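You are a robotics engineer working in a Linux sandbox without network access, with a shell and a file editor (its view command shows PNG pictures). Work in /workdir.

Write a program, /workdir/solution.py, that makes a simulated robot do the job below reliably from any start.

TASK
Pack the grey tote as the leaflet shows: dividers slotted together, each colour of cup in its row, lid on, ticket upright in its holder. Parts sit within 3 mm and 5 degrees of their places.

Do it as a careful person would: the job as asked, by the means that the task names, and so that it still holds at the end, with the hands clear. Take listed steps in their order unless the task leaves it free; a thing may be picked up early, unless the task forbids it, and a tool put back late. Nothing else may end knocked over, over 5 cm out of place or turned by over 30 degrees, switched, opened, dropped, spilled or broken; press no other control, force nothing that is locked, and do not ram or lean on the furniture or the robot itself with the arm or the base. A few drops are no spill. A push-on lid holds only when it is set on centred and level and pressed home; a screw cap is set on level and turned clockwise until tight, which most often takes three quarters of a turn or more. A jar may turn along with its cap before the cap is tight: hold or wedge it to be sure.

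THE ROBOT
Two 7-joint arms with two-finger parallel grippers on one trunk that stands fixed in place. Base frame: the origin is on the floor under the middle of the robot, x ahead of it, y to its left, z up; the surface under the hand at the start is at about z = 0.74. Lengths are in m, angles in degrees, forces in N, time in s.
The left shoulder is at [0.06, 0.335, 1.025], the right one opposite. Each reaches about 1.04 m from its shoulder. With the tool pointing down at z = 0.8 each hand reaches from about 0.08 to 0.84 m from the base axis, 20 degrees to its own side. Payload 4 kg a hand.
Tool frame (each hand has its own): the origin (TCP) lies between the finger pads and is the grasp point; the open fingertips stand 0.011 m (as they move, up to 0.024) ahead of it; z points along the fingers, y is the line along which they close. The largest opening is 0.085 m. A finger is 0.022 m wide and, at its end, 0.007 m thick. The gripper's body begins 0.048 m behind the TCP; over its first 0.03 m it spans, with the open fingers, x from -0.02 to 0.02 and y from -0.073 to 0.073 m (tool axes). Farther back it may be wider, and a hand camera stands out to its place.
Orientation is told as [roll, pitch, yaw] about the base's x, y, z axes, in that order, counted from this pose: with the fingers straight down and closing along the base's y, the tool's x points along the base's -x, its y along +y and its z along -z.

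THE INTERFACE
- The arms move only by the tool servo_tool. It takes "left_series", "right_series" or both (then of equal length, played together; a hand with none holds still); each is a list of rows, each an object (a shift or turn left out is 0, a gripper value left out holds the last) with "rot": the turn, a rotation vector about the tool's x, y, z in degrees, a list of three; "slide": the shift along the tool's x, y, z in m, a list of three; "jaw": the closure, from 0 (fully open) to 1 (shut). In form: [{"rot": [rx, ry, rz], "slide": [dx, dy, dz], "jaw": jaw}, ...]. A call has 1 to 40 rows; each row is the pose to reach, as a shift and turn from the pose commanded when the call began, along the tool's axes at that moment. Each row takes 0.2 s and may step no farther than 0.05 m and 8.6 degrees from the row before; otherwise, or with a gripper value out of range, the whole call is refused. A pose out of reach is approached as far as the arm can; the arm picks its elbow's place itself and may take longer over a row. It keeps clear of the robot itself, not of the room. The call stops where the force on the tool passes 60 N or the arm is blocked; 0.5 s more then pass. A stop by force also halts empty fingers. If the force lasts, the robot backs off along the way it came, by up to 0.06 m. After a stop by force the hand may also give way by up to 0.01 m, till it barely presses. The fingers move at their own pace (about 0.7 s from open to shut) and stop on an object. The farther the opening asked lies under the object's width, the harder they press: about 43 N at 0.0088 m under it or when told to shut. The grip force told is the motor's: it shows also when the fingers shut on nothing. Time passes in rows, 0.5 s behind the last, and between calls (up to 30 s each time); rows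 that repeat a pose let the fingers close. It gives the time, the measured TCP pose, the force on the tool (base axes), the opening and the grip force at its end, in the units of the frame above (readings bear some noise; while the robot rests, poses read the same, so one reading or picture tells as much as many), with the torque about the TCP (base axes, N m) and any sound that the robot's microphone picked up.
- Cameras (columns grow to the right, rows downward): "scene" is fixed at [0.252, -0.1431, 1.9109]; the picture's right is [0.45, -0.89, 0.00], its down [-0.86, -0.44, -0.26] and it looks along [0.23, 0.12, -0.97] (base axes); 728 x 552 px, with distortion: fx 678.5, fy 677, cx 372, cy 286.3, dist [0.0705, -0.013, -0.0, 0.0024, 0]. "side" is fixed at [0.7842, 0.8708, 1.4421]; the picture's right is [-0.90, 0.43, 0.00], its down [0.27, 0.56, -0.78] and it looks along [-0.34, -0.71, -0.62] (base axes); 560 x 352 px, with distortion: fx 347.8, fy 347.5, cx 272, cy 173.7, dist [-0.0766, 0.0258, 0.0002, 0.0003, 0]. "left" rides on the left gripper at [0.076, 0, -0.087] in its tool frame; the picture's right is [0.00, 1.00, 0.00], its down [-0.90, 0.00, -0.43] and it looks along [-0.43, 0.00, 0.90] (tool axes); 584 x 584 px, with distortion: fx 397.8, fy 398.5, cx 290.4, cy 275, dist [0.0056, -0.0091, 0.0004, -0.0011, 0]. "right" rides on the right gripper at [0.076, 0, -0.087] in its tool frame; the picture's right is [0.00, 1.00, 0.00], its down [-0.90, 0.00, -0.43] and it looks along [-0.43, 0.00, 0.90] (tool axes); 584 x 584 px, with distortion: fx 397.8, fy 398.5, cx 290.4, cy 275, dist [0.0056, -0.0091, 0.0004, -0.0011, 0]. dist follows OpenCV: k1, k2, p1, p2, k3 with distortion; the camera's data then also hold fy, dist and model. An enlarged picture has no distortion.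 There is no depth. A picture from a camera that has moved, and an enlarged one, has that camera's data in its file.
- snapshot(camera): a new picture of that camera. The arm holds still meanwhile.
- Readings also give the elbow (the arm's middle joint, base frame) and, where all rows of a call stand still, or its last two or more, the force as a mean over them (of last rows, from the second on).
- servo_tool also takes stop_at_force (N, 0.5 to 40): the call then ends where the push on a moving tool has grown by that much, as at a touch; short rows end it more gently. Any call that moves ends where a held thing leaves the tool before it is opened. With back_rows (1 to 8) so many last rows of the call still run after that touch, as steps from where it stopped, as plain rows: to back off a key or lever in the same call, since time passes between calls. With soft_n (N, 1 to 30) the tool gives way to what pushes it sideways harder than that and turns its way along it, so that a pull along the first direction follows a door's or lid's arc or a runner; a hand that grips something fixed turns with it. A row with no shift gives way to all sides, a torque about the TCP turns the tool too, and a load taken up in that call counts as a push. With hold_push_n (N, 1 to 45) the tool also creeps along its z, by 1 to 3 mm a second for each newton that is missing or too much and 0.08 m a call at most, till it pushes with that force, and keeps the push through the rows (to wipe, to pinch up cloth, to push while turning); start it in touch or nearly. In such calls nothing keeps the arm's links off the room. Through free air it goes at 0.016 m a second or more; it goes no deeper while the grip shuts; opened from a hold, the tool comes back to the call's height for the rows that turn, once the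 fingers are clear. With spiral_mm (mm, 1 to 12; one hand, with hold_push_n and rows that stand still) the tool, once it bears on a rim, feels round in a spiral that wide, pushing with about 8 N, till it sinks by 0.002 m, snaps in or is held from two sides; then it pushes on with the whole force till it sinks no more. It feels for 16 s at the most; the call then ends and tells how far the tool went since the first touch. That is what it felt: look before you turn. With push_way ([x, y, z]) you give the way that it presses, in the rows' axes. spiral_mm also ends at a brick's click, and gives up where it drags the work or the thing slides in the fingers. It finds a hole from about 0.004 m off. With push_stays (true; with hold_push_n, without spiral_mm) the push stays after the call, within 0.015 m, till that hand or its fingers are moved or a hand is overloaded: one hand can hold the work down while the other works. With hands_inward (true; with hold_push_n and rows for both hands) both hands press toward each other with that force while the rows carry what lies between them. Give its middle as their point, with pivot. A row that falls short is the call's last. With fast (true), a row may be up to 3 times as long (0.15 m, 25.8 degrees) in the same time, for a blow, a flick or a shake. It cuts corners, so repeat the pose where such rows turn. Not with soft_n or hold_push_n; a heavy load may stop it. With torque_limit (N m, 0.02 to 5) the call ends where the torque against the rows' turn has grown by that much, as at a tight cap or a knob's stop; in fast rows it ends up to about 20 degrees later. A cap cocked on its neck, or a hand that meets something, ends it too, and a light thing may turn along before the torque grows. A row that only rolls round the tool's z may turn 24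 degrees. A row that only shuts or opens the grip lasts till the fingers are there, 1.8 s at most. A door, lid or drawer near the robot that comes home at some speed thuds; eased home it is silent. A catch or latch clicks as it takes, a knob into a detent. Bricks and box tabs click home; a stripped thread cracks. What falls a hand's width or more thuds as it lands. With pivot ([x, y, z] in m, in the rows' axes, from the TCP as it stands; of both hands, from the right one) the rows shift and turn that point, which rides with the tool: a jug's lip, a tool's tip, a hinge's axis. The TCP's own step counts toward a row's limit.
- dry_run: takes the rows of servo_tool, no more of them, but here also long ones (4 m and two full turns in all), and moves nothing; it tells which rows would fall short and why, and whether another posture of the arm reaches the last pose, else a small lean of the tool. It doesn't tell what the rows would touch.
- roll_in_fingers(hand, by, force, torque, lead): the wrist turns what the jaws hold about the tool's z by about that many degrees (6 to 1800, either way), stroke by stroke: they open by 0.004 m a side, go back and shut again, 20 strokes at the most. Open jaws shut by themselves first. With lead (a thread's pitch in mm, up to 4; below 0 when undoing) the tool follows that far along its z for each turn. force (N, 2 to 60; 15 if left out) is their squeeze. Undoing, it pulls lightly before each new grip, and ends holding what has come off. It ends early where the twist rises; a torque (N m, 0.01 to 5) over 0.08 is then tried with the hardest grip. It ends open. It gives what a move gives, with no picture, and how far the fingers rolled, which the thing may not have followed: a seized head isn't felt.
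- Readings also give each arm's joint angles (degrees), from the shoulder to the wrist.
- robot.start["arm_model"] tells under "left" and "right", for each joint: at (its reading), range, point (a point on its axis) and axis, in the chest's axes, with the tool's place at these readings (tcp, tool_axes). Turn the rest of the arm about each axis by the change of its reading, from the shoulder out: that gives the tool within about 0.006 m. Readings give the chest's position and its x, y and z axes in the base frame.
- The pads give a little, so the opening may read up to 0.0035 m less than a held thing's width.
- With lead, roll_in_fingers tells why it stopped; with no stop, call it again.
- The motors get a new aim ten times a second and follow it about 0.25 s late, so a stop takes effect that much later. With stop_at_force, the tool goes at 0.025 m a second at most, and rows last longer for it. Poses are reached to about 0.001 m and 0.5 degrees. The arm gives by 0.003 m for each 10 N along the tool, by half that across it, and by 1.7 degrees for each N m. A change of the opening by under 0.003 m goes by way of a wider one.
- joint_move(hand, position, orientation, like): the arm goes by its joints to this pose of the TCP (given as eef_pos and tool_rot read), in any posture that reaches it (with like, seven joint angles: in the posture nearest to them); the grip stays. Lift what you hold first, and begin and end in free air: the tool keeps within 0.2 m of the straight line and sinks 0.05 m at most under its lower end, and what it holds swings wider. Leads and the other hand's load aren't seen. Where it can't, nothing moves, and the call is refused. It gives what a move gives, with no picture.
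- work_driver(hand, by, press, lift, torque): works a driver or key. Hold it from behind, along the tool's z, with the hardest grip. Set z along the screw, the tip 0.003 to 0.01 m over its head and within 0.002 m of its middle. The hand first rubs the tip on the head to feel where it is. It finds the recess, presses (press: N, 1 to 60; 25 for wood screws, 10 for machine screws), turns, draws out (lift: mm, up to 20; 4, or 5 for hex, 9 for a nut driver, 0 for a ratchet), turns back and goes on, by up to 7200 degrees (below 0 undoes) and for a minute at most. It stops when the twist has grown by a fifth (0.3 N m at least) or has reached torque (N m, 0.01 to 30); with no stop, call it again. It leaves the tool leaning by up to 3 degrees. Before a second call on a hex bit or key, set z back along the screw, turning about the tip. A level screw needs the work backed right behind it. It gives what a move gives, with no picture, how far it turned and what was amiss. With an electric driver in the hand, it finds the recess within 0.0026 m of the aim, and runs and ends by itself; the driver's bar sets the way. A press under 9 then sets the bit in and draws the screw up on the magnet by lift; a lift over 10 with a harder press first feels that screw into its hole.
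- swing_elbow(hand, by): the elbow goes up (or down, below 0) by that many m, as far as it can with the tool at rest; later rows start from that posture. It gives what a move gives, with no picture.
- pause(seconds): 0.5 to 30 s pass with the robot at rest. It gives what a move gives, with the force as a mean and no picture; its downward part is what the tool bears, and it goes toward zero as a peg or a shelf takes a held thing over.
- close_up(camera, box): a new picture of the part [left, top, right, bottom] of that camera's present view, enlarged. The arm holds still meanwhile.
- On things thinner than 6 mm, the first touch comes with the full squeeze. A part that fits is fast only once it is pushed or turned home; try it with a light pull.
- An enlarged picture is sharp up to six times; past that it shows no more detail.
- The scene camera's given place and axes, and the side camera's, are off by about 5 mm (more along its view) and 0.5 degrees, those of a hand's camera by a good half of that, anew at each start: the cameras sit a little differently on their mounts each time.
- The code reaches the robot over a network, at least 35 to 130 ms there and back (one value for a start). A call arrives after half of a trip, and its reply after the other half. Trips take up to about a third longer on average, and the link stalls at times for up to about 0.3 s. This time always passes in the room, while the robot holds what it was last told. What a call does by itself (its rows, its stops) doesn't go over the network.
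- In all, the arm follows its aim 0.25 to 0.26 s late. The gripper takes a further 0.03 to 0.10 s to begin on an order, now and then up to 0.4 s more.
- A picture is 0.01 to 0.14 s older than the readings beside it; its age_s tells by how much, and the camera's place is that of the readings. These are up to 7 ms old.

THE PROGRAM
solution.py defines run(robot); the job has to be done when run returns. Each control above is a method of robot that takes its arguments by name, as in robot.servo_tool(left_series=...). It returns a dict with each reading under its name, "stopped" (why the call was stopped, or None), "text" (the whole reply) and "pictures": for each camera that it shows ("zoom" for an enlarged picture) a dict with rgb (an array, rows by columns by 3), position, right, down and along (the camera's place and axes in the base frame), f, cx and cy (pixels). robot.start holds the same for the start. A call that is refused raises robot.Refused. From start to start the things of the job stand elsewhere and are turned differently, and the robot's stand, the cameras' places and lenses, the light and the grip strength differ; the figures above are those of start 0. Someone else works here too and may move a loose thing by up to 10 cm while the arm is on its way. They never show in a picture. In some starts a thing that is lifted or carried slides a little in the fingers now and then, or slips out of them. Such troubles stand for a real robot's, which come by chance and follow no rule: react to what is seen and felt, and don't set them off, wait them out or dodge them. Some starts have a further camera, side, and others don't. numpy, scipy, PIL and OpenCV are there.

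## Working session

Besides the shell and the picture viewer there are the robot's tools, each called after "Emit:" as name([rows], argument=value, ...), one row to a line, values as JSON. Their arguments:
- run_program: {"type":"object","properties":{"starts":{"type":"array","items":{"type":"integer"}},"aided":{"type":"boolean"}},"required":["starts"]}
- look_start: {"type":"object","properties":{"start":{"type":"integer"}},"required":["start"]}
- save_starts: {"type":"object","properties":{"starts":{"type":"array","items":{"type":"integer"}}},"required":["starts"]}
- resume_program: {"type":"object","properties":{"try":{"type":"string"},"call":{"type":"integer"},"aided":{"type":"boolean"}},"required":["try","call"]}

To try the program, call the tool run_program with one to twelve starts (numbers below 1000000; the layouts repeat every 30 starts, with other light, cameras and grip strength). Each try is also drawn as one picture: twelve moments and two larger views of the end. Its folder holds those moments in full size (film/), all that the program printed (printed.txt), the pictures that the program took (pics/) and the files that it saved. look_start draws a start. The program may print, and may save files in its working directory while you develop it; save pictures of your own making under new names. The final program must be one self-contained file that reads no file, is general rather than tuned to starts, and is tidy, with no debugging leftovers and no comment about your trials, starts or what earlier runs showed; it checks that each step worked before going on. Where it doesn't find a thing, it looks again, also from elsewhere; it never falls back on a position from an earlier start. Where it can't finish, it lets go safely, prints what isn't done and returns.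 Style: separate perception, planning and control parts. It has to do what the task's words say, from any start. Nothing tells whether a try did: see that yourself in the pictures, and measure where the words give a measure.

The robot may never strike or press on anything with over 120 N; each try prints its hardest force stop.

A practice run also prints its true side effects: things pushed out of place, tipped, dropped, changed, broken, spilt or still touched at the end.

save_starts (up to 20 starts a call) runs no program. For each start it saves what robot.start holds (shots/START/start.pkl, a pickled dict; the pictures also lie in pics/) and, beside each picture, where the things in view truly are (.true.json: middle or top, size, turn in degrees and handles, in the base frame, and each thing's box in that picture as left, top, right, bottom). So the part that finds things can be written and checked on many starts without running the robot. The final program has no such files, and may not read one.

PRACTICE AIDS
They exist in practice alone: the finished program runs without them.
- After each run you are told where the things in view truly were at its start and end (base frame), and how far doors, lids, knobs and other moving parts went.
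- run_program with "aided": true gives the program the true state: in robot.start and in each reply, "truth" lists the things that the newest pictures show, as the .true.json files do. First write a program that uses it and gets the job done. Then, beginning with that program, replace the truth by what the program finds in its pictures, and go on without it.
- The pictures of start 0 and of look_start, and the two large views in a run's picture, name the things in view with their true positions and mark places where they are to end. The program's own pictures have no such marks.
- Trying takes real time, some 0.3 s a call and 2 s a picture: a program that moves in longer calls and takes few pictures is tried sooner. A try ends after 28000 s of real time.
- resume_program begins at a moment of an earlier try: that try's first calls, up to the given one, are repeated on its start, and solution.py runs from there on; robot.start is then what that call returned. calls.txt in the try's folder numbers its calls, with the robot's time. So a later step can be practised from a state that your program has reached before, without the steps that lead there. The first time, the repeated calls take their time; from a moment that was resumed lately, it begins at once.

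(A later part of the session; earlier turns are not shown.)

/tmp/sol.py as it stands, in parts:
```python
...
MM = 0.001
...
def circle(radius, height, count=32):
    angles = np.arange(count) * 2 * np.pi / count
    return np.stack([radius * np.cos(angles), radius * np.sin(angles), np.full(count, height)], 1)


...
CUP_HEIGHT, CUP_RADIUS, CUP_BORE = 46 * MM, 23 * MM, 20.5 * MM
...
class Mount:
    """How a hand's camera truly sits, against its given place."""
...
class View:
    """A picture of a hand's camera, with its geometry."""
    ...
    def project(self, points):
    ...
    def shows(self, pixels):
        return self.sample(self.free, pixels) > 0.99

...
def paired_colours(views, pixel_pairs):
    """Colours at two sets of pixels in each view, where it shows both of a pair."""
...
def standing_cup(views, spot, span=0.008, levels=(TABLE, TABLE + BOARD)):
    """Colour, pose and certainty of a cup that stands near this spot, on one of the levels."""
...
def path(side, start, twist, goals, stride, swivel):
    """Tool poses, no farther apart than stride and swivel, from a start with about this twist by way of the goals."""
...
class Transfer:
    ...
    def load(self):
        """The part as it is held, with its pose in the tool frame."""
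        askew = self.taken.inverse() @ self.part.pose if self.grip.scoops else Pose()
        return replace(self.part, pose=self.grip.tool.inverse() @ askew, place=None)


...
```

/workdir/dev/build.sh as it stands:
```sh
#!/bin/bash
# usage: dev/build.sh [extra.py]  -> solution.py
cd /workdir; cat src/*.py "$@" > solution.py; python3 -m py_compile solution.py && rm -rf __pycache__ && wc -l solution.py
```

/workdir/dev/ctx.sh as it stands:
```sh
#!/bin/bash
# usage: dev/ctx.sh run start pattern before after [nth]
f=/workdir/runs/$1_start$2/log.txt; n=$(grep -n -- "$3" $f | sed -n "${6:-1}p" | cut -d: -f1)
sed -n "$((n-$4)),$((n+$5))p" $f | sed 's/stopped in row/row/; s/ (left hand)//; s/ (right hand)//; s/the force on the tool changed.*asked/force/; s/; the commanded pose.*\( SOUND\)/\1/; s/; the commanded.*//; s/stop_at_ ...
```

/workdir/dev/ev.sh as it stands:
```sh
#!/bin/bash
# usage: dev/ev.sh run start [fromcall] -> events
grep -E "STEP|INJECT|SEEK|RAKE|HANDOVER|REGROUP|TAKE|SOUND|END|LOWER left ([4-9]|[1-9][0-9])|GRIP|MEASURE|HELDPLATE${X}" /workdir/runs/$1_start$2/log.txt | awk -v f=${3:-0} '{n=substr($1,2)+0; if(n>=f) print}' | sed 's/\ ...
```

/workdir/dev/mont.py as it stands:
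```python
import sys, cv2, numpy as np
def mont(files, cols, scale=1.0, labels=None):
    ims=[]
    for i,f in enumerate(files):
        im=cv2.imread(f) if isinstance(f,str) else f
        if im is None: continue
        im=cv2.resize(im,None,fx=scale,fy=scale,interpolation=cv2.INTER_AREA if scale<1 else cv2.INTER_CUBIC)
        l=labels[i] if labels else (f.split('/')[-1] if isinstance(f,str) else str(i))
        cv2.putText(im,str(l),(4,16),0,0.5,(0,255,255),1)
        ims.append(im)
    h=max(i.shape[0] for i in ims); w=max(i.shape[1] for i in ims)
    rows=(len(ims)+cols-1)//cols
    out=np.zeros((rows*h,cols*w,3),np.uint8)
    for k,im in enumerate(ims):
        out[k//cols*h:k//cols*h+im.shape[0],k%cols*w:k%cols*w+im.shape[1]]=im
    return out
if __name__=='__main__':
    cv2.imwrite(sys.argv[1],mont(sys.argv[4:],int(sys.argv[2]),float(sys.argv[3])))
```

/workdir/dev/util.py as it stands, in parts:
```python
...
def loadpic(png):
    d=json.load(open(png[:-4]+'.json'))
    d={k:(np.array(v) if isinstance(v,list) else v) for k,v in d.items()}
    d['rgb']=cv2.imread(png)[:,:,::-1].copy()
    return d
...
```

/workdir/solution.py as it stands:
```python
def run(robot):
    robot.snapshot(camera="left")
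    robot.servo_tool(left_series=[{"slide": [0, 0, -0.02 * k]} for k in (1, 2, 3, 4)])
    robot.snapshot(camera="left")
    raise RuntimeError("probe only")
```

View /workdir/v/a.png

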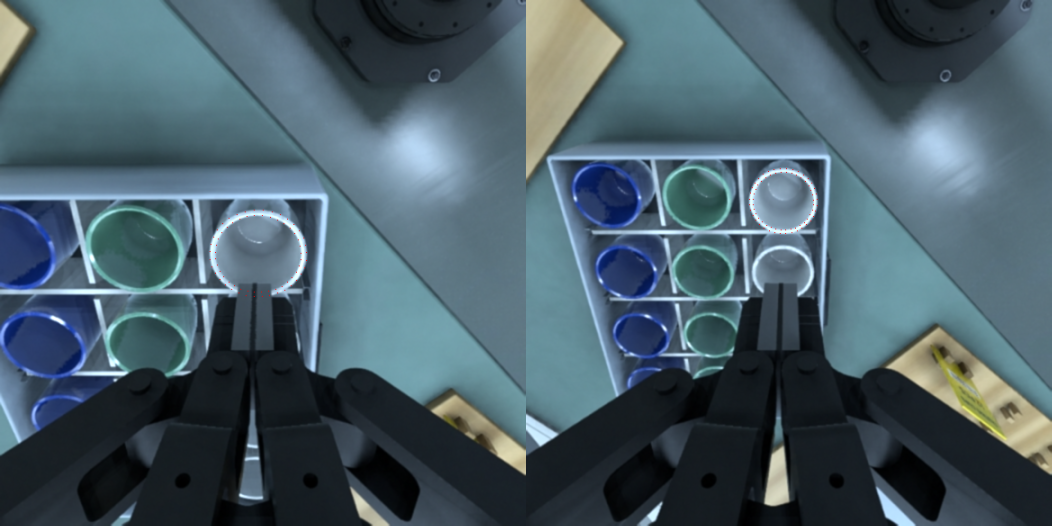

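```bash
cd /workdir && dev/build.sh; ls shots | tr '\n' ' '; ls shots/0 shots/0/pics; cat dev/util.py
```

```text
2538 solution.py
0 1 10 11 12 13 14 15 16 17 18 19 2 20 21 22 23 24 25 26 27 28 29 3 4 5 6 7 8 9 shots/0:
pics
start.pkl

shots/0/pics:
000_left.json
000_left.png
000_left.true.json
000_right.json
000_right.png
000_right.true.json
000_scene.json
000_scene.png
000_scene.true.json
000_side.json
000_side.png
000_side.true.json
import pickle, json, cv2, numpy as np, glob, sys
sys.path.insert(0,'/workdir/dev')
from mont import mont
def load(i): return pickle.load(open(f'/workdir/shots/{i}/start.pkl','rb'))
def truth(i):
    out={}
    for f in glob.glob(f'/workdir/shots/{i}/pics/*.true.json'):
        for t in json.load(open(f))['things']:
            out[(t['name'],tuple(t.get('centre',t.get('top',[]))))]=t
    return list(out.values())
def loadpic(png):
    d=json.load(open(png[:-4]+'.json'))
    d={k:(np.array(v) if isinstance(v,list) else v) for k,v in d.items()}
    d['rgb']=cv2.imread(png)[:,:,::-1].copy()
    return d
def proj(p,X):
    X=np.asarray(X,float)-p['position']
    z=X@p['along']; x=X@p['right']/z; y=X@p['down']/z
    k=p.get('dist')
    if k is not None:
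        r2=x*x+y*y; s=1+k[0]*r2+k[1]*r2*r2+k[4]*r2**3
        x,y=x*s+2*k[2]*x*y+k[3]*(r2+2*x*x), y*s+k[2]*(r2+2*y*y)+2*k[3]*x*y
    return np.stack([p['f']*x+p['cx'],p.get('fy',p['f'])*y+p['cy']],-1)
def top(p,z=0.76,x0=0.2,x1=1.05,y0=-0.7,y1=0.65,res=0.002):
    xs=np.arange(x1,x0,-res); ys=np.arange(y1,y0,-res)
    X,Y=np.meshgrid(xs,ys,indexing='ij')
    uv=proj(p,np.stack([X,Y,np.full_like(X,z)],-1)).astype(np.float32)
    return cv2.remap(p['rgb'],uv[...,0],uv[...,1],cv2.INTER_CUBIC)[:,:,::-1].copy()
```

Emit:
save_starts(starts=[231,900,901,902,903,904,905,906,907,908,909,910,911,912,913,914,915,916,917,918])

```text
shots/231: start.pkl, pics/000_scene.true.json, pics/000_right.true.json, pics/000_left.true.json, pics/000_side.true.json
shots/900: start.pkl, pics/000_scene.true.json, pics/000_right.true.json, pics/000_left.true.json, pics/000_side.true.json
shots/901: start.pkl, pics/000_scene.true.json, pics/000_right.true.json, pics/000_left.true.json, pics/000_side.true.json
shots/902: start.pkl, pics/000_scene.true.json, pics/000_right.true.json, pics/000_left.true.json, pics/000_side.true.json
shots/903: start.pkl, pics/000_scene.true.json, pics/000_right.true.json, pics/000_left.true.json, pics/000_side.true.json
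shots/904: start.pkl, pics/000_scene.true.json, pics/000_right.true.json, pics/000_left.true.json, pics/000_side.true.json
shots/905: start.pkl, pics/000_scene.true.json, pics/000_right.true.json, pics/000_left.true.json, pics/000_side.true.json
shots/906: start.pkl, pics/000_scene.true.json, pics/000_right.true.json, pics/000_left.true.json, pics/000_side.true.json
shots/907: start.pkl, pics/000_scene.true.json, pics/000_right.true.json, pics/000_left.true.json, pics/000_side.true.json
shots/908: start.pkl, pics/000_scene.true.json, pics/000_right.true.json, pics/000_left.true.json, pics/000_side.true.json
shots/909: start.pkl, pics/000_scene.true.json, pics/000_right.true.json, pics/000_left.true.json, pics/000_side.true.json
shots/910: start.pkl, pics/000_scene.true.json, pics/000_right.true.json, pics/000_left.true.json, pics/000_side.true.json
shots/911: start.pkl, pics/000_scene.true.json, pics/000_right.true.json, pics/000_left.true.json, pics/000_side.true.json
shots/912: start.pkl, pics/000_scene.true.json, pics/000_right.true.json, pics/000_left.true.json, pics/000_side.true.json
shots/913: start.pkl, pics/000_scene.true.json, pics/000_right.true.json, pics/000_left.true.json, pics/000_side.true.json
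shots/914: start.pkl, pics/000_scene.true.json, pics/000_right.true.json, pics/000_left.true.json, pics/000_side.true.json
shots/915: start.pkl, pics/000_scene.true.json, pics/000_right.true.json, pics/000_left.true.json, pics/000_side.true.json
shots/916: start.pkl, pics/000_scene.true.json, pics/000_right.true.json, pics/000_left.true.json, pics/000_side.true.json
shots/917: start.pkl, pics/000_scene.true.json, pics/000_right.true.json, pics/000_left.true.json, pics/000_side.true.json
shots/918: start.pkl, pics/000_scene.true.json, pics/000_right.true.json, pics/000_left.true.json, pics/000_side.true.json
```

```bash
cd /workdir/dev && cat > t_cast.py <<'E'
from t import *
rows=[]
for d in sorted(glob.glob('/workdir/shots/*')):
    s=int(d.split('/')[-1])
    for side in ('left','right'):
        f=f'{d}/pics/000_{side}.png'
        if not os.path.exists(f): continue
        pic=loadpic(f); v=View(pic,Mount(),0.085)
        g=pic['rgb'][530:580,180:400].reshape(-1,3).astype(float).mean(0)
        for t in json.load(open(f[:-4]+'.true.json'))['things']:
            if 'cup' in t['name']:
                c=np.array(t['centre'])
                if abs(c[2]-.761)<.0015 or not v.shows(v.project(c+circle(.025,.023,8))).all(): continue
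                col,pose,score=standing_cup([v],c,0.008,[c[2]-.023])
                if score<.7: continue
                rings=[pose(circle(r*MM,CUP_HEIGHT,48)) for r in (21.7,17.5)]
                rim,hol=paired_colours([v],lambda view:[view.project(p) for p in rings]); med=np.median(rim+hol,0)
                rows.append((s,side,t['name'].split()[0],med,g))
pickle.dump(rows,open('/tmp/cast.pkl','wb'))
E
python3 t_cast.py; cat > t_cast2.py <<'E'
import pickle,numpy as np
np.set_printoptions(precision=3,suppress=True,linewidth=160)
rows=pickle.load(open('/tmp/cast.pkl','rb'))
ch=lambda a:a/a.sum(-1,keepdims=True)
G=np.array([r[4] for r in rows]); print('grip',G.mean(0),ch(G).mean(0),ch(G).std(0),ch(G).min(0),ch(G).max(0))
for name in ('white','green','blue'):
    R=[r for r in rows if r[2]==name]; M=np.array([r[3] for r in R]); g=np.array([r[4] for r in R])
    for lab,C in (('raw',ch(M)),('bal',ch(M/ch(g)*ch(G).mean(0)))):
        gr=C[:,1]-(C[:,0]+C[:,2])/2; bl=C[:,2]-C[:,:2].max(1); sp=np.ptp(C,axis=1)
        print(name,len(R),lab,C.mean(0),C.std(0),'green',np.percentile(gr,[0,100]),'blue',np.percentile(bl,[0,100]),'spread',sp.max().round(3))
E
python3 t_cast2.py
```

```text
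grip [54.633 62.015 63.914] [0.301 0.343 0.355] [0.014 0.006 0.012] [0.274 0.33  0.325] [0.338 0.361 0.378]
white 108 raw [0.322 0.334 0.345] [0.01  0.002 0.01 ] green [-0.008  0.01 ] blue [-0.036  0.028] spread 0.062
white 108 bal [0.323 0.333 0.345] [0.009 0.006 0.006] green [-0.022  0.015] blue [-0.01   0.023] spread 0.055
green 151 raw [0.273 0.385 0.342] [0.011 0.004 0.011] green [0.063 0.096] blue [-0.074 -0.018] spread 0.138
green 151 bal [0.272 0.385 0.343] [0.011 0.006 0.007] green [0.056 0.098] blue [-0.063 -0.024] spread 0.149
blue 71 raw [0.185 0.266 0.549] [0.022 0.007 0.027] green [-0.12  -0.067] blue [0.172 0.34 ] spread 0.443
blue 71 bal [0.186 0.267 0.547] [0.021 0.008 0.026] green [-0.127 -0.071] blue [0.188 0.341] spread 0.444
```

```bash
cd /workdir && N=200 dev/ev.sh 031 218 | grep -v "MEASURE\|GRIP" | sed 's/  */ /g' | sed -n '6,34p'; W=170 dev/ctx.sh 031 218 "REGROUP the left arm" 6 0; grep -B6 "REGROUP the left arm" runs/031_start218/log.txt | grep -o "J \[.*\] L[0-9]*"; echo; N=200 dev/ev.sh 031 226 | sed 's/  */ /g' | sed -n '4,40p'
```

```text
[92] TAKE long [450.7 317.5 747.9] yaw -87.0 tilt 0.0 left c1.0 x0 f12 p-0
[119] STEP a short
[119] TAKE short [342.8 349.6 748.1] yaw -87.1 tilt 0.0 left c2.2 x-3 f12 p-10
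[148] STEP a short
[148] TAKE short [369.3 350.8 747.8] yaw -87.0 tilt 0.0 left c2.3 x0 f12 p-0
[165] REGROUP the left arm did not get there: it fell short
[174] TAKE short [369.6 349.1 748.2] yaw 92.8 tilt 0.3 left c3.2 x-3 f12 p-10
[213] STEP a short
[213] TAKE short [397.7 314.7 747.8] yaw -87.1 tilt 0.0 left c2.0 x-3 f12 p-10
[242] STEP a blue cup
[242] TAKE blue cup [ 552.7 -469.6 740. ] yaw -0.0 tilt 0.0 right c1.4 x1 f0 p8
[266] STEP a blue cup
[266] TAKE blue cup [ 411.6 -480.4 740. ] yaw -0.0 tilt 0.0 right c1.4 x-1 f0 p-8
[296] STEP a blue cup
[296] TAKE blue cup [ 358.8 -396.8 748. ] yaw 0.0 tilt 0.0 right c1.5 x-1 f0 p-8
[318] STEP a blue cup
[318] TAKE blue cup [ 330. -299.5 763. ] yaw -180.0 tilt 87.1 right c1.8 x-14 f60 p-110
[337] TAKE blue cup [ 628.7 -402.2 766. ] yaw 88.2 tilt 86.9 right c1.1 x-14 f60 p-110
[358] TAKE blue cup [ 403.4 -120.1 759.6] yaw -126.6 tilt 86.9 right c1.0 x-14 f60 p-110
[372] TAKE blue cup [ 629.9 -403.9 767.9] yaw 88.3 tilt 86.8 right c1.1 x15 f60 p87
[391] TAKE blue cup [401.9 79.7 758.4] yaw -55.3 tilt 87.2 right c0.9 x15 f60 p87
[432] REGROUP no arm can bring a blue cup to its place
[432] TAKE blue cup [ 631.5 -357.7 766.2] yaw -90.1 tilt 85.6 right c1.0 x14 f60 p70
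[460] TAKE blue cup [ 630. -207.4 767. ] yaw 89.8 tilt 87.1 right c2.6 x-11 f60 p-45
[485] TAKE blue cup [ 630.5 -109.8 741.3] yaw 89.9 tilt 0.1 right c1.5 x0 f0 p-0
[508] STEP a green cup
[508] TAKE green cup [ 745.9 -377.7 740. ] yaw -0.0 tilt 0.0 right c1.4 x1 f0 p8
[532] STEP a green cup
[532] TAKE green cup [ 568.2 -316.1 747.9] yaw 0.0 tilt 0.0 right c1.0 x0 f0 p-0
[160] GRIP 2.8
[161] s l 7  [367.3 350.1 867.1] w2.8 el35 F [ 0.5  0.  -0.4]  
[162]    swing l 0  [367.4 350.  867.2] w2.8 el10 F [-0.3 -0.1  0.5]  
[163] s l 11  [567.1  53.7 865.9] w2.8 el78 F [-1.1  0.  -0.2]  
[164]    swing l 0  [566.9  53.9 866.1] w2.8 el76 F [-0.2  0.1 -0.6]  
[165] s l 3  [567.8  54.3 867.2] w2.8 el76 F [ 0.1 -0.4 -0.1]  
[165] REGROUP the left arm did not get there: it fell short
J [122, -34, 108, 128, 44, 49, 44] L343
J [145, -19, 146, 128, 17, 38, 77] L342
J [175, -72, 94, 74, 72, 91, -11] L598
J [175, -71, 95, 74, 71, 90, -11] L598
J [175, -71, 95, 74, 71, 91, -11] L599

[54] TAKE long [484. 411.7 748.3] yaw -89.9 tilt 0.0 left c1.6 x0 f12 p-0
[58] MEASURE long [483.8 411.4 748. ] yaw -89.9 tilt 0.0 shift [-0.1 -0.3 -0.3]
[60] MEASURE long [483.9 411.5 748.1] yaw -90.0 tilt 0.0 shift [0.1 0.1 0.1]
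[64] GRIP 2.7
[78] STEP a long
[78] TAKE long [510.3 411.8 748.3] yaw -89.9 tilt 0.0 left c0.6 x0 f12 p-0
[81] MEASURE long [510.5 411.7 748.2] yaw -90.0 tilt 0.0 shift [ 0.2 -0.1 -0.1]
[83] MEASURE long [510.8 411.4 748.2] yaw -90.0 tilt 0.0 shift [ 0.3 -0.3 -0.1]
[94] GRIP 3.0
[95] REGROUP the long is not in the fingers
[103] SEEK long [497. 412.3 765.6] yaw -90.2 tilt 104.8
[109] MEASURE long [496.8 412.9 765.2] yaw -90.2 tilt 106.2 shift [-0.1 0.6 -0.3]
[109] TAKE long [496.8 412.9 765.2] yaw -90.2 tilt 106.2 left c3.3 x-100S f46 p-0
[116] GRIP 35.7
[117] HANDOVER
[120] HELDPLATE None
[134] GRIP 3.5
[138] REGROUP the right arm has no clear way
[153] SEEK long [585.3 -78.1 740.3] yaw 175.0 tilt 56.1
[161] MEASURE long [586.1 -78.1 740.1] yaw 174.9 tilt 56.1 shift [ 0.8 0. -0.3]
[161] TAKE long [586.1 -78.1 740.1] yaw 174.9 tilt 56.1 right c2.8 x-88S f43 p-0
[166] GRIP 2.5
[166] REGROUP the fingers missed the long
[186] SEEK long [587.5 -63.3 739.2] yaw 175.1 tilt 0.3
[186] REGROUP the long is no longer where it was
[194] MEASURE long [587.9 -63.4 739.3] yaw 175.0 tilt 0.7 shift [ 0.4 -0.1 0.1]
[194] TAKE long [587.9 -63.4 739.3] yaw 175.0 tilt 0.7 left c3.8 x22 f12 p-10
[208] GRIP 2.8
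[228] STEP a short
[228] TAKE short [404.3 449.2 748.2] yaw -89.9 tilt 0.0 left c1.6 x0 f12 p-0
[231] MEASURE short [405. 449. 748.3] yaw -89.9 tilt 0.0 shift [ 0.7 -0.2 0.1]
[233] MEASURE short [405.2 448.7 748.3] yaw -90.0 tilt 0.0 shift [ 0.3 -0.3 -0. ]
[244] GRIP 2.8
[261] STEP a short
[261] TAKE short [430.8 449.2 748.3] yaw 90.2 tilt 0.0 left c1.5 x0 f12 p-0
[264] MEASURE short [432.7 449. 748.4] yaw 90.0 tilt 0.0 shift [ 1.9 -0.2 0.1]
[266] MEASURE short [433. 448.7 748.4] yaw 90.0 tilt 0.0 shift [ 0.3 -0.3 -0. ]
```

```bash
cd /workdir && ls && wc -l src/*.py && cat dev/build.sh dev/ed.py
```

```text
dev
log.txt
pics
runs
shots
solution.py
src
src_016
src_021
src_023
src_024
src_026
src_027b
src_030
start0
v
   242 src/a_head.py
   317 src/b_view.py
   567 src/c_find.py
   623 src/e_plan.py
   233 src/g_control.py
   556 src/j_job.py
  2538 total
#!/bin/bash
# usage: dev/build.sh [extra.py]  -> solution.py
cd /workdir; cat src/*.py "$@" > solution.py; python3 -m py_compile solution.py && rm -rf __pycache__ && wc -l solution.py
def sub(f,a,b):
    import glob
    f=glob.glob(f'/workdir/src/{f}_*.py')[0] if len(f)==1 else f
    s=open(f).read(); assert s.count(a)==1,(f,a,s.count(a)); open(f,'w').write(s.replace(a,b))
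def between(f,a,b,new):
    """replace from the start of a up to (not including) b"""
    import glob
    f=glob.glob(f'/workdir/src/{f}_*.py')[0] if len(f)==1 else f
    s=open(f).read(); assert s.count(a)==1,(f,a,s.count(a)); i=s.index(a); k=s.index(b,i+1) if b else len(s); open(f,'w').write(s[:i]+new+s[k:])
```

```bash
cd /workdir && cat src/a_head.py src/b_view.py
```

```text
"""Packs the grey tote: dividers, cups by colour, lid and ticket.

After the shared geometry and the sizes of the parts, the file has four
parts: perception (pictures to poses), planning (reach, clearance, grips and
viewpoints), control (the arms) and the job itself. Lengths are in metres and
angles in radians unless a name says otherwise.
"""
import contextlib
import copy
import functools
import itertools
from dataclasses import dataclass, field, replace

import cv2
import numpy as np
from scipy import fft
from scipy.spatial import KDTree
from scipy.spatial.transform import Rotation

# ================================================================= geometry

X, Y, Z = np.eye(3)
MM = 0.001
DEG = np.pi / 180


def norm(v):
    return np.linalg.norm(v, axis=-1)


def unit(v):
    return v / np.maximum(norm(v), 1e-12)[..., None]


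def turn(vector):
    """Rotation matrix of a rotation vector."""
    return cv2.Rodrigues(np.asarray(vector, float))[0]


def turn_vector(matrix):
    return Rotation.from_matrix(matrix).as_rotvec()


def angle_between(a, b):
    return np.arctan2(norm(np.cross(a, b)), np.dot(a, b))


def swing(a, b):
    """Rotation vector of the shortest turn that takes direction a to b."""
    return unit(np.cross(a, b)) * angle_between(a, b)


def wrap(angle, period=2 * np.pi):
    return (angle + period / 2) % period - period / 2


def signed(*angles):
    return sorted({sign * angle * DEG for angle in angles for sign in (-1, 1)}, key=abs)


def heading(v):
    return np.arctan2(v[1], v[0])


def level(angle):
    """Level unit vector with this heading."""
    return np.array([np.cos(angle), np.sin(angle), 0.0])


def corners(low, high):
    return np.array(list(itertools.product(*zip(low, high))), float)


def circle(radius, height, count=32):
    angles = np.arange(count) * 2 * np.pi / count
    return np.stack([radius * np.cos(angles), radius * np.sin(angles), np.full(count, height)], 1)


class Pose:
    """A rigid transform: position p and rotation R."""

    def __init__(self, p=(0, 0, 0), R=None):
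        self.p = np.array(p, float)
        self.R = np.eye(3) if R is None else np.array(R, float)

    @staticmethod
    def flat(x, y, z, yaw=0.0):
        return Pose((x, y, z), turn(Z * yaw))

    @staticmethod
    def of(step):
        """The pose made of a shift (three values) and a rotation vector."""
        return Pose(step[:3], turn(step[3:]))

    def __matmul__(self, other):
        return Pose(self.p + self.R @ other.p, self.R @ other.R)

    def __call__(self, points):
        return np.asarray(points) @ self.R.T + self.p

    def local(self, points):
        return (np.asarray(points) - self.p) @ self.R

    def inverse(self):
        return Pose(-self.R.T @ self.p, self.R.T)

    def shifted(self, by):
        return Pose(self.p + by, self.R)

    def step_to(self, other):
        """Shift and rotation vector, in this pose's axes, that lead to the other."""
        return np.concatenate([self.local(other.p), turn_vector(self.R.T @ other.R)])

    @property
    def yaw(self):
        return heading(self.R[:, 0])

    @property
    def tilt(self):
        return angle_between(self.R[:, 2], Z)


HALF_TURN = Pose.flat(0, 0, 0, np.pi)

# ============================================================ the work's sizes
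# Each part's frame has its origin under the middle of the part, z up and x
# along its length. The tote's ticket holder is on its -y wall.

TABLE = 0.74
BOARD = 8 * MM
TOTE = np.array([235, 177, 58]) * MM
TOTE_WALL, TOTE_FLOOR, PITCH = 3 * MM, 4 * MM, 58 * MM
HOLDER_LOW, HOLDER_HIGH = np.array([-34, -95.5, 9]) * MM, np.array([34, -88.5, 35]) * MM
LONG, SHORT, TICKET = np.array([(228, 3, 36), (170, 3, 36), (60, 1.5, 72)]) * MM
CHAMFER, TAPER = 2.85 * MM, 11 * MM
DIVIDERS = {"long divider": LONG, "short divider": SHORT}
PLATES = {**DIVIDERS, "ticket": TICKET}
LID, LID_PLUG = np.array([235, 177, 9]) * MM, 6 * MM
HANDLE = np.array([80, 14, 18]) * MM
CUP_HEIGHT, CUP_RADIUS, CUP_BORE = 46 * MM, 23 * MM, 20.5 * MM
CUP_PROFILE = np.array([(0, 14.5), (2, 14.5), (8, 20), (22, 22.4), (35, 22.9), (46, 23)]) * MM
LEAFLET = np.array([155, 410, 260]) * MM

# Where the parts belong, in the tote's frame.
DIVIDER_PLACES = ([("long divider", Pose.flat(0, y * PITCH, TOTE_FLOOR)) for y in (0.5, -0.5)]
                  + [("short divider", Pose.flat(x * PITCH, 0, TOTE_FLOOR, np.pi / 2)) for x in (0, -1, 1)])
CUP_PLACES = [(colour, Pose.flat(x * PITCH, y * PITCH, TOTE_FLOOR))
              for colour, y in (("blue", 1), ("green", 0), ("white", -1))
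              for x in (-1.5, -0.5, 0.5, 1.5)]
COUNTS = {"long divider": 2, "short divider": 3, "ticket": 1}
LID_PLACE = Pose.flat(0, 0, TOTE[2] - LID_PLUG)
TICKET_PLACE = Pose((0, -90.4 * MM, 10 * MM))


def block(size, base=0.0):
    """Low and high corner of a box that stands centred at this height."""
    return size * (-0.5, -0.5, 0) + Z * base, size * (0.5, 0.5, 1) + Z * base


def tapered(size):
    """Corners of a divider, whose ends draw in towards its top and bottom."""
    low, high = block(size)
    return np.concatenate([corners(low + inset, high - inset) for inset in (X * CHAMFER, Z * TAPER)])


CUP_POINTS = np.concatenate([circle(radius, height) for height, radius in CUP_PROFILE])
SOLIDS = {"long divider": [tapered(LONG)], "short divider": [tapered(SHORT)],
          "lid": [corners(*block(LID)), corners(*block(HANDLE, LID[2]))],
          "ticket": [corners(*block(TICKET))], "cup": [CUP_POINTS]}
# The pegs between which the plates stand on their board.
PEGS = {kind: [corners((side * near, -8, 0), (side * far, 8, 16)) * MM for side in (-1, 1)]
        for kind, near, far in (("long divider", 57, 68), ("short divider", 42, 68), ("ticket", 12, 22))}


@dataclass(eq=False)
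class Part:
    """A thing to be packed.

    place is where it belongs in the tote, once it has been put there; stray
    marks a divider or ticket that has come down somewhere out of its stand.
    """
    kind: str
    pose: Pose
    colour: str = ""
    place: Pose = None
    stray: bool = False

    @property
    def name(self):
        return f"{self.colour} {self.kind}".strip()

    @property
    def solids(self):
        return [self.pose(points) for points in SOLIDS[self.kind]]

    @property
    def relief(self):
        """Solids for a height map; a stray plate is cut up so that its slope shows."""
        if not self.stray:
            return self.solids
        low, piece = block(PLATES[self.kind])[0], PLATES[self.kind] / (4, 1, 6)
        return [self.pose(corners(low, low + piece) + piece * cell) for cell in np.ndindex(4, 1, 6)]

    @property
    def middle(self):
        return self.pose(Z * SOLIDS[self.kind][0][:, 2].max() / 2)

    @property
    def upright(self):
        return self.pose.tilt < 40 * DEG


# ============================================================ the hand's sizes

DOWN = np.diag([-1.0, 1.0, -1.0])
CAMERA = Pose((0.076, 0, -0.087), np.array([[0, 1, 0], [-0.9028, 0, -0.43], [-0.43, 0, 0.9028]]).T)


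def fingertip(opening):
    """How far the fingertips stand ahead of the TCP at this opening."""
    return np.sqrt(0.0571 ** 2 - (opening / 2 - 0.0049) ** 2) - 0.0325


def hand_parts(opening):
    """The hand as convex pieces, each given by its corners in the tool frame."""
    face, tip = opening / 2 / MM, fingertip(opening) / MM
    shut = 1 - opening / 0.085
    knee = (62 - 7 * shut ** 2, -87 + 23 * shut)
    outlines = [
        (11, [(face, tip), (face + 7, tip), (face + 7, tip - 37.5), (face, tip - 37.5)]),
        (7, [(face + 7, tip - 6), (face + 13.5, tip - 8), (face + 13.5, tip - 40), (face + 7, tip - 40)]),
        (14, [(face + 1, tip - 39), (face + 14, tip - 39), (face + 31, tip - 46), (face + 32, tip - 55),
              (face + 1, tip - 52)]),
        (19.5, [(face + 1, tip - 43), (face + 14, tip - 43), (22, -78), (6, -78)]),
        (14, [(face + 19, tip - 53), (face + 32, tip - 49), (knee[0] + 9, knee[1]), (knee[0], knee[1] - 8),
              (30, -85), (22, -72)])]
    parts = [np.array([(x, side * y, z) for x in (-half, half) for y, z in outline])
             for half, outline in outlines for side in (-1, 1)]
    parts += [corners((-30, -38, -100), (30, 38, -64)), corners((-45, -45, -135), (45, 45, -100)),
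              corners((58, -20, -120), (101, 20, -81)), corners((-56, -25, -126), (-28, 25, -82)),
              corners((-47, -47, -200), (83, 47, -135))]
    return [part * MM for part in parts]


# =============================================================== perception
# ---------------------------------------------------------------- pictures


class Mount:
    """How a hand's camera truly sits, against its given place."""

    SLACK = np.array([3 * MM] * 3 + [0.35 * DEG] * 3)

    def __init__(self):
        self.error = Pose()
        self.known = False


class View:
    """A picture of a hand's camera, with its geometry."""

    def __init__(self, picture, mount, opening, sunk=0.0):
        """sunk tells how far the fingertips are hidden inside what they hold."""
        self.paint(picture["rgb"])
        left, _, right = np.linalg.svd(np.stack([picture[axis] for axis in ("right", "down", "along")], 1))
        self.given = Pose(picture["position"], left @ right)
        self.mount = mount
        self.focal = np.array([picture["f"], picture.get("fy", picture["f"])])
        self.centre = np.array([picture["cx"], picture["cy"]])
        self.lens = picture.get("dist", np.zeros(5))
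        self.free = np.zeros(self.rgb.shape[:2], np.float32)
        self.free[3:-3, 3:-3] = 1
        tool = self.given @ CAMERA.inverse()
        for part in hand_parts(opening)[:11]:
            self.cover(tool(np.minimum(part, (1, 1, fingertip(opening) - sunk))), 5 if mount.known else 14)

    def paint(self, rgb):
        self.rgb = cv2.GaussianBlur(rgb.astype(np.float32), (0, 0), 0.7)
        self.slopes = [cv2.Sobel(self.rgb, -1, *order, scale=1 / 8) for order in ((1, 0), (0, 1))]

    @property
    def camera(self):
        return self.given @ self.mount.error

    def project(self, points):
        local = self.camera.local(points)
        x, y = np.moveaxis(np.clip(local[..., :2] / np.maximum(local[..., 2:], 1e-3), -2, 2), -1, 0)
        k1, k2, p1, p2, k3 = self.lens
        r2 = np.minimum(x * x + y * y, 1.5)
        scale = 1 + r2 * (k1 + r2 * (k2 + r2 * k3))
        bent = (x * scale + 2 * p1 * x * y + p2 * (r2 + 2 * x * x),
                y * scale + 2 * p2 * x * y + p1 * (r2 + 2 * y * y))
        return np.stack(bent, -1) * self.focal + self.centre

    def hull(self, points):
        """Pixels round the image of a convex thing, and which of its points they are."""
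        pixels = self.project(points).astype(np.float32)
        order = cv2.convexHull(pixels, returnPoints=False).ravel()
        return pixels[order], order

    def cover(self, points, margin=3):
        """Marks the image of a convex thing as hiding what lies behind it."""
        outline = np.round(self.hull(points)[0]).astype(np.int32)
        cv2.fillConvexPoly(self.free, outline, 0)
        cv2.polylines(self.free, [outline], True, 0, 2 * margin)

    def without(self, *things):
        """A copy of this view in which these convex things are covered."""
        other = copy.copy(self)
        other.free = self.free.copy()
        for points in things:
            other.cover(points)
        return other

    def blurred(self, width):
        """A copy of this view whose edges are felt from farther away."""
        other = copy.copy(self)
        other.paint(cv2.GaussianBlur(self.rgb, (0, 0), width) * width)
        return other

    def silhouette(self, feature, points):
        """A copy of this view that shows only a convex patch of some colour, the one near these points."""
        near, drawn = np.zeros((2,) + self.free.shape, np.uint8)
        cv2.fillConvexPoly(near, np.round(self.hull(points)[0]).astype(np.int32), 1)
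        count, labels = cv2.connectedComponents(cv2.morphologyEx(
            (feature(self.rgb) > 0.5).astype(np.uint8), cv2.MORPH_OPEN, np.ones((3, 3))))
        sizes = np.bincount(labels[near > 0], minlength=count) * (np.arange(count) > 0)
        if sizes.max() > 30:
            pixels = np.argwhere(labels == sizes.argmax())[:, ::-1].astype(np.int32)
            cv2.fillConvexPoly(drawn, cv2.convexHull(pixels), 100)
        other = copy.copy(self)
        other.paint(np.dstack([drawn] * 3))
        return other

    @staticmethod
    def sample(image, pixels):
        grid = pixels.reshape(len(pixels), -1, 2).astype(np.float32)
        return cv2.remap(image, grid, None, cv2.INTER_LINEAR).reshape(pixels.shape[:-1] + image.shape[2:])

    def shows(self, pixels):
        return self.sample(self.free, pixels) > 0.99

    def colours(self, points):
        """Colours at those of the points that the picture shows."""
        pixels = self.project(points)
        return self.sample(self.rgb, pixels)[self.shows(pixels)]

    def edge_strength(self, pixels, normals, bright):
        """How clearly an edge with these normals runs through the pixels.

        Where bright is not 0, it tells on which side the edge must be lighter.
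        """
        gx, gy = (self.sample(slope, pixels) for slope in self.slopes)
        nx, ny = normals[..., :1], normals[..., 1:]
        across, along = gx * nx + gy * ny, gy * nx - gx * ny
        strength = np.where(bright == 0, norm(across) / np.sqrt(3), across.mean(-1) * bright)
        return strength - 0.5 * norm(along) / np.sqrt(3)


# ------------------------------------------------------------- edge models
# A model lists the edges that a view shows of a thing, in the thing's frame:
# an array of (point, tangent, way to the lighter side or 0) for each sample.


def line(start, end, bright=(0, 0, 0), spacing=4 * MM, trim=2 * MM):
    start, end = np.array(start, float), np.array(end, float)
    length = norm(end - start)
    along = np.linspace(trim, length - trim, max(3, int(length / spacing)))
    way = (end - start) / length
    return np.stack(np.broadcast_arrays(start + along[:, None] * way, way, np.array(bright, float)), 1)


def ring(radius, height, bright=0, count=36):
    out = circle(1, 0, count)
    return np.stack([out * radius + Z * height, np.cross(Z, out), out * bright], 1)


def rectangle(size, height, bright=0, **style):
    """The four sides of a level rectangle, each with its outward direction."""
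    for out, along in ((X, Y), (-X, Y), (Y, X), (-Y, X)):
        middle, half = out * size / 2 + Z * height, along * size / 2
        yield out, line(middle - half, middle + half, -out * bright, **style)


def outline(view, pose, points, count=56):
    """Edge samples round the image of a convex thing."""
    pixels, order = view.hull(pose(points))
    loop = points[np.append(order, order[0])]
    lengths = norm(np.roll(pixels, -1, 0) - pixels) + 1e-6
    ends = np.cumsum(lengths)
    at = (np.arange(count) + 0.5) / count * ends[-1]
    index = np.searchsorted(ends, at)
    sides = loop[index + 1] - loop[index]
    share = (ends[index] - at) / lengths[index]
    return np.stack([loop[index + 1] - sides * share[:, None], unit(sides), np.zeros((count, 3))], 1)


def rim_edges(size, eye):
    """Top edges of a box that stand out against what lies below."""
    return [edges for out, edges in rectangle(size, size[2], trim=6 * MM) if out @ eye < abs(out) @ size / 2]


def tote_edges(view, pose):
    """The rim is rounded, so its outline shows a little under its top."""
    eye = pose.local(view.camera.p)
    edges = []
    for out, outer in rectangle(TOTE, TOTE[2] - MM, 1, trim=6 * MM):
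        edges.append(outer if out @ eye < abs(out) @ TOTE / 2 else outer[::4])
    return np.concatenate(edges)


def lid_edges(view, pose):
    edges = rim_edges(LID, pose.local(view.camera.p))
    handle = outline(view, pose, corners(*block(HANDLE, LID[2])))
    return np.concatenate(edges + [handle])


def strip_edges(size):
    """Model of a divider seen from above: its top face is a light strip between the chamfered corners."""
    x, y, z = size[0] / 2 - CHAMFER, size[1] / 2, size[2]
    edges = np.concatenate(
        [line((-x, side * y, z), (x, side * y, z), -side * Y) for side in (-1, 1)]
        + [line((side * x, -0.4 * MM, z), (side * x, 0.4 * MM, z), -side * X, trim=0) for side in (-1, 1)])
    return lambda view, pose: edges


def plate_edges(kind):
    return lambda view, pose: outline(view, pose, SOLIDS[kind][0], 90)


ticket_edges = plate_edges("ticket")


def ticket_top_edges(view, pose):
    """The edges of the ticket that stand out over the lid."""
    edges = outline(view, pose, SOLIDS["ticket"][0], 150)
    return edges[edges[:, 0, 2] > 0.052]


CUP_RIM, CUP_LIP = ring(CUP_RADIUS, CUP_HEIGHT), ring(CUP_BORE, CUP_HEIGHT, 1)


def cup_edges(view, pose):
    edges, eye = outline(view, pose, CUP_POINTS), pose.local(view.camera.p)
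    if eye[2] - CUP_HEIGHT < 0.3 * norm(eye):
        return edges
    near = CUP_RIM[:, 0, :2] @ eye[:2] > CUP_RADIUS ** 2
    return np.concatenate([edges, CUP_RIM[near], CUP_LIP])


def cup_rim_edges(view, pose):
    return np.concatenate([CUP_RIM, CUP_LIP])


# ------------------------------------------------------------ fitting edges


def place_edges(view, pose, model):
    """A model's samples as points, pixels, image normals and lighter sides."""
    edges = model(view, pose)
    points = pose(edges[:, 0])
    pixels, ahead, aside = view.project(points + 1e-4 * np.stack([0 * points, *(
        edges[:, k] @ pose.R.T for k in (1, 2))]))
    normals = unit(ahead - pixels) @ [[0, 1], [-1, 0]]
    return points, pixels, normals, np.sign(((aside - pixels) * normals).sum(1))


def match_edges(view, pose, model, reach):
    """Seeks the picture's edge within reach (pixels) of each sample shown.

    Gives the samples that found one (in the thing's frame), where they found
    it, their normals, and how many samples were shown.
    """
    points, pixels, normals, bright = place_edges(view, pose, model)
    shown = view.shows(pixels)
    if not shown.any():
        return np.zeros((0, 3)), np.zeros((0, 2)), np.zeros((0, 2)), 0
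    points, pixels, normals, bright = points[shown], pixels[shown], normals[shown], bright[shown]
    offsets = np.arange(-np.ceil(reach) - 1, np.ceil(reach) + 1.1, 0.5)
    probes = pixels[:, None] + normals[:, None] * offsets[:, None]
    strength = view.edge_strength(probes, normals[:, None], bright[:, None])
    before, here, after = strength[:, :-4], strength[:, 2:-2], strength[:, 4:]
    peaks = (here >= strength[:, 1:-3]) & (here > strength[:, 3:-1]) & (here > 2.0)
    merit = np.sqrt(np.abs(here)) * peaks * np.exp(-0.7 * (offsets[2:-2] / reach) ** 2)
    best = np.arange(len(points)), merit.argmax(1)
    bend = np.minimum(before[best] - 2 * here[best] + after[best], -1e-6)
    offset = offsets[2:-2][best[1]] + np.clip(0.5 * (before[best] - after[best]) / bend, -0.5, 0.5)
    found = merit[best] > 0
    return pose.local(points[found]), (pixels + normals * offset[:, None])[found], normals[found], shown.sum()


@dataclass
class Fit:
    """A fitted pose, the share of its shown edge samples that lie on a picture's edge, and their number."""
    pose: Pose
    support: float
    shown: int

    def good(self, support=0.6, shown=30):
        return self.support >= support and self.shown >= shown


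def slack(x, y, z, roll, pitch, yaw):
    """How far a guess may be off, in mm and degrees along the thing's axes."""
    return np.array([x * MM, y * MM, z * MM, roll * DEG, pitch * DEG, yaw * DEG])


def fit_edges(views, model, guess, spread, reach=8.0, mounts=()):
    """Moves a model until its edges lie on those of the pictures.

    The given mounts are adjusted along with the pose. Very close pictures show
    more than the model holds, so their pixels are counted in coarser grains.
    """
    pose = guess
    grains = [np.clip(0.16 / norm(guess(model(view, guess)[:, 0]) - view.camera.p).min(), 1, 2.2) for view in views]
    sigma = np.concatenate([spread] + [Mount.SLACK] * len(mounts))
    reaches = [reach * 0.6 ** k for k in range(8) if reach * 0.6 ** k > 2] + [2.0, 1.5]
    for span in reaches:
        matches = [match_edges(view, pose, model, span * grain) for view, grain in zip(views, grains)]
        for _ in range(4):
            rows, errors = [], []
            for view, grain, (local, seen, normals, _) in zip(views, grains, matches):
                points, camera, normals = pose(local), view.camera, normals / grain
                rays = camera.local(points)
                pull = normals * view.focal / rays[:, 2:]
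                pull = np.column_stack([pull, -(pull * rays[:, :2]).sum(1) / rays[:, 2]])
                own = pull @ camera.R.T @ pose.R
                moves = np.hstack([pull, np.cross(rays, pull)])
                rows.append(np.hstack([own, np.cross(local, own)] + [-moves * (view.mount is m) for m in mounts]))
                errors.append(((view.project(points) - seen) * normals).sum(1))
            rows, errors = np.vstack(rows), np.concatenate(errors)
            weights = 1 / (1 + (3 * errors / span) ** 2) ** 2 / (span / 1.5) ** 2
            drift = np.concatenate([guess.step_to(pose)] + [Pose().step_to(m.error) for m in mounts])
            stiffness = rows.T * weights @ rows + np.diag(sigma ** -2.0)
            step = -np.linalg.solve(stiffness, rows.T @ (weights * errors) + drift / sigma ** 2)
            pose = pose @ Pose.of(step[:6])
            for k, mount in enumerate(mounts, 1):
                mount.error = mount.error @ Pose.of(step[6 * k:6 * k + 6])
    shown = sum(match[3] for match in matches)
    return Fit(pose, (np.abs(errors) < 0.8).sum() / max(shown, 1), shown)


def scan(views, model, pose, shifts):
    """How well a model's edges are borne out at each of these small shifts."""
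    total, count = np.zeros(len(shifts)), np.zeros(len(shifts))
    for view in views:
        points, pixels, normals, bright = place_edges(view, pose, model)
        middle = points.mean(0)
        probes = pixels + (view.project(middle + shifts) - view.project(middle))[:, None]
        strength = np.maximum(view.edge_strength(probes, normals, bright), 0)
        shown = view.shows(probes)
        total += (strength / (strength + 5) * shown).sum(1)
        count += shown.sum(1)
    return total / (count + 15)


def level_shifts(span, step):
    ticks = np.arange(-span, span + step / 2, step)
    return np.array([(x, y, 0) for x in ticks for y in ticks])
```

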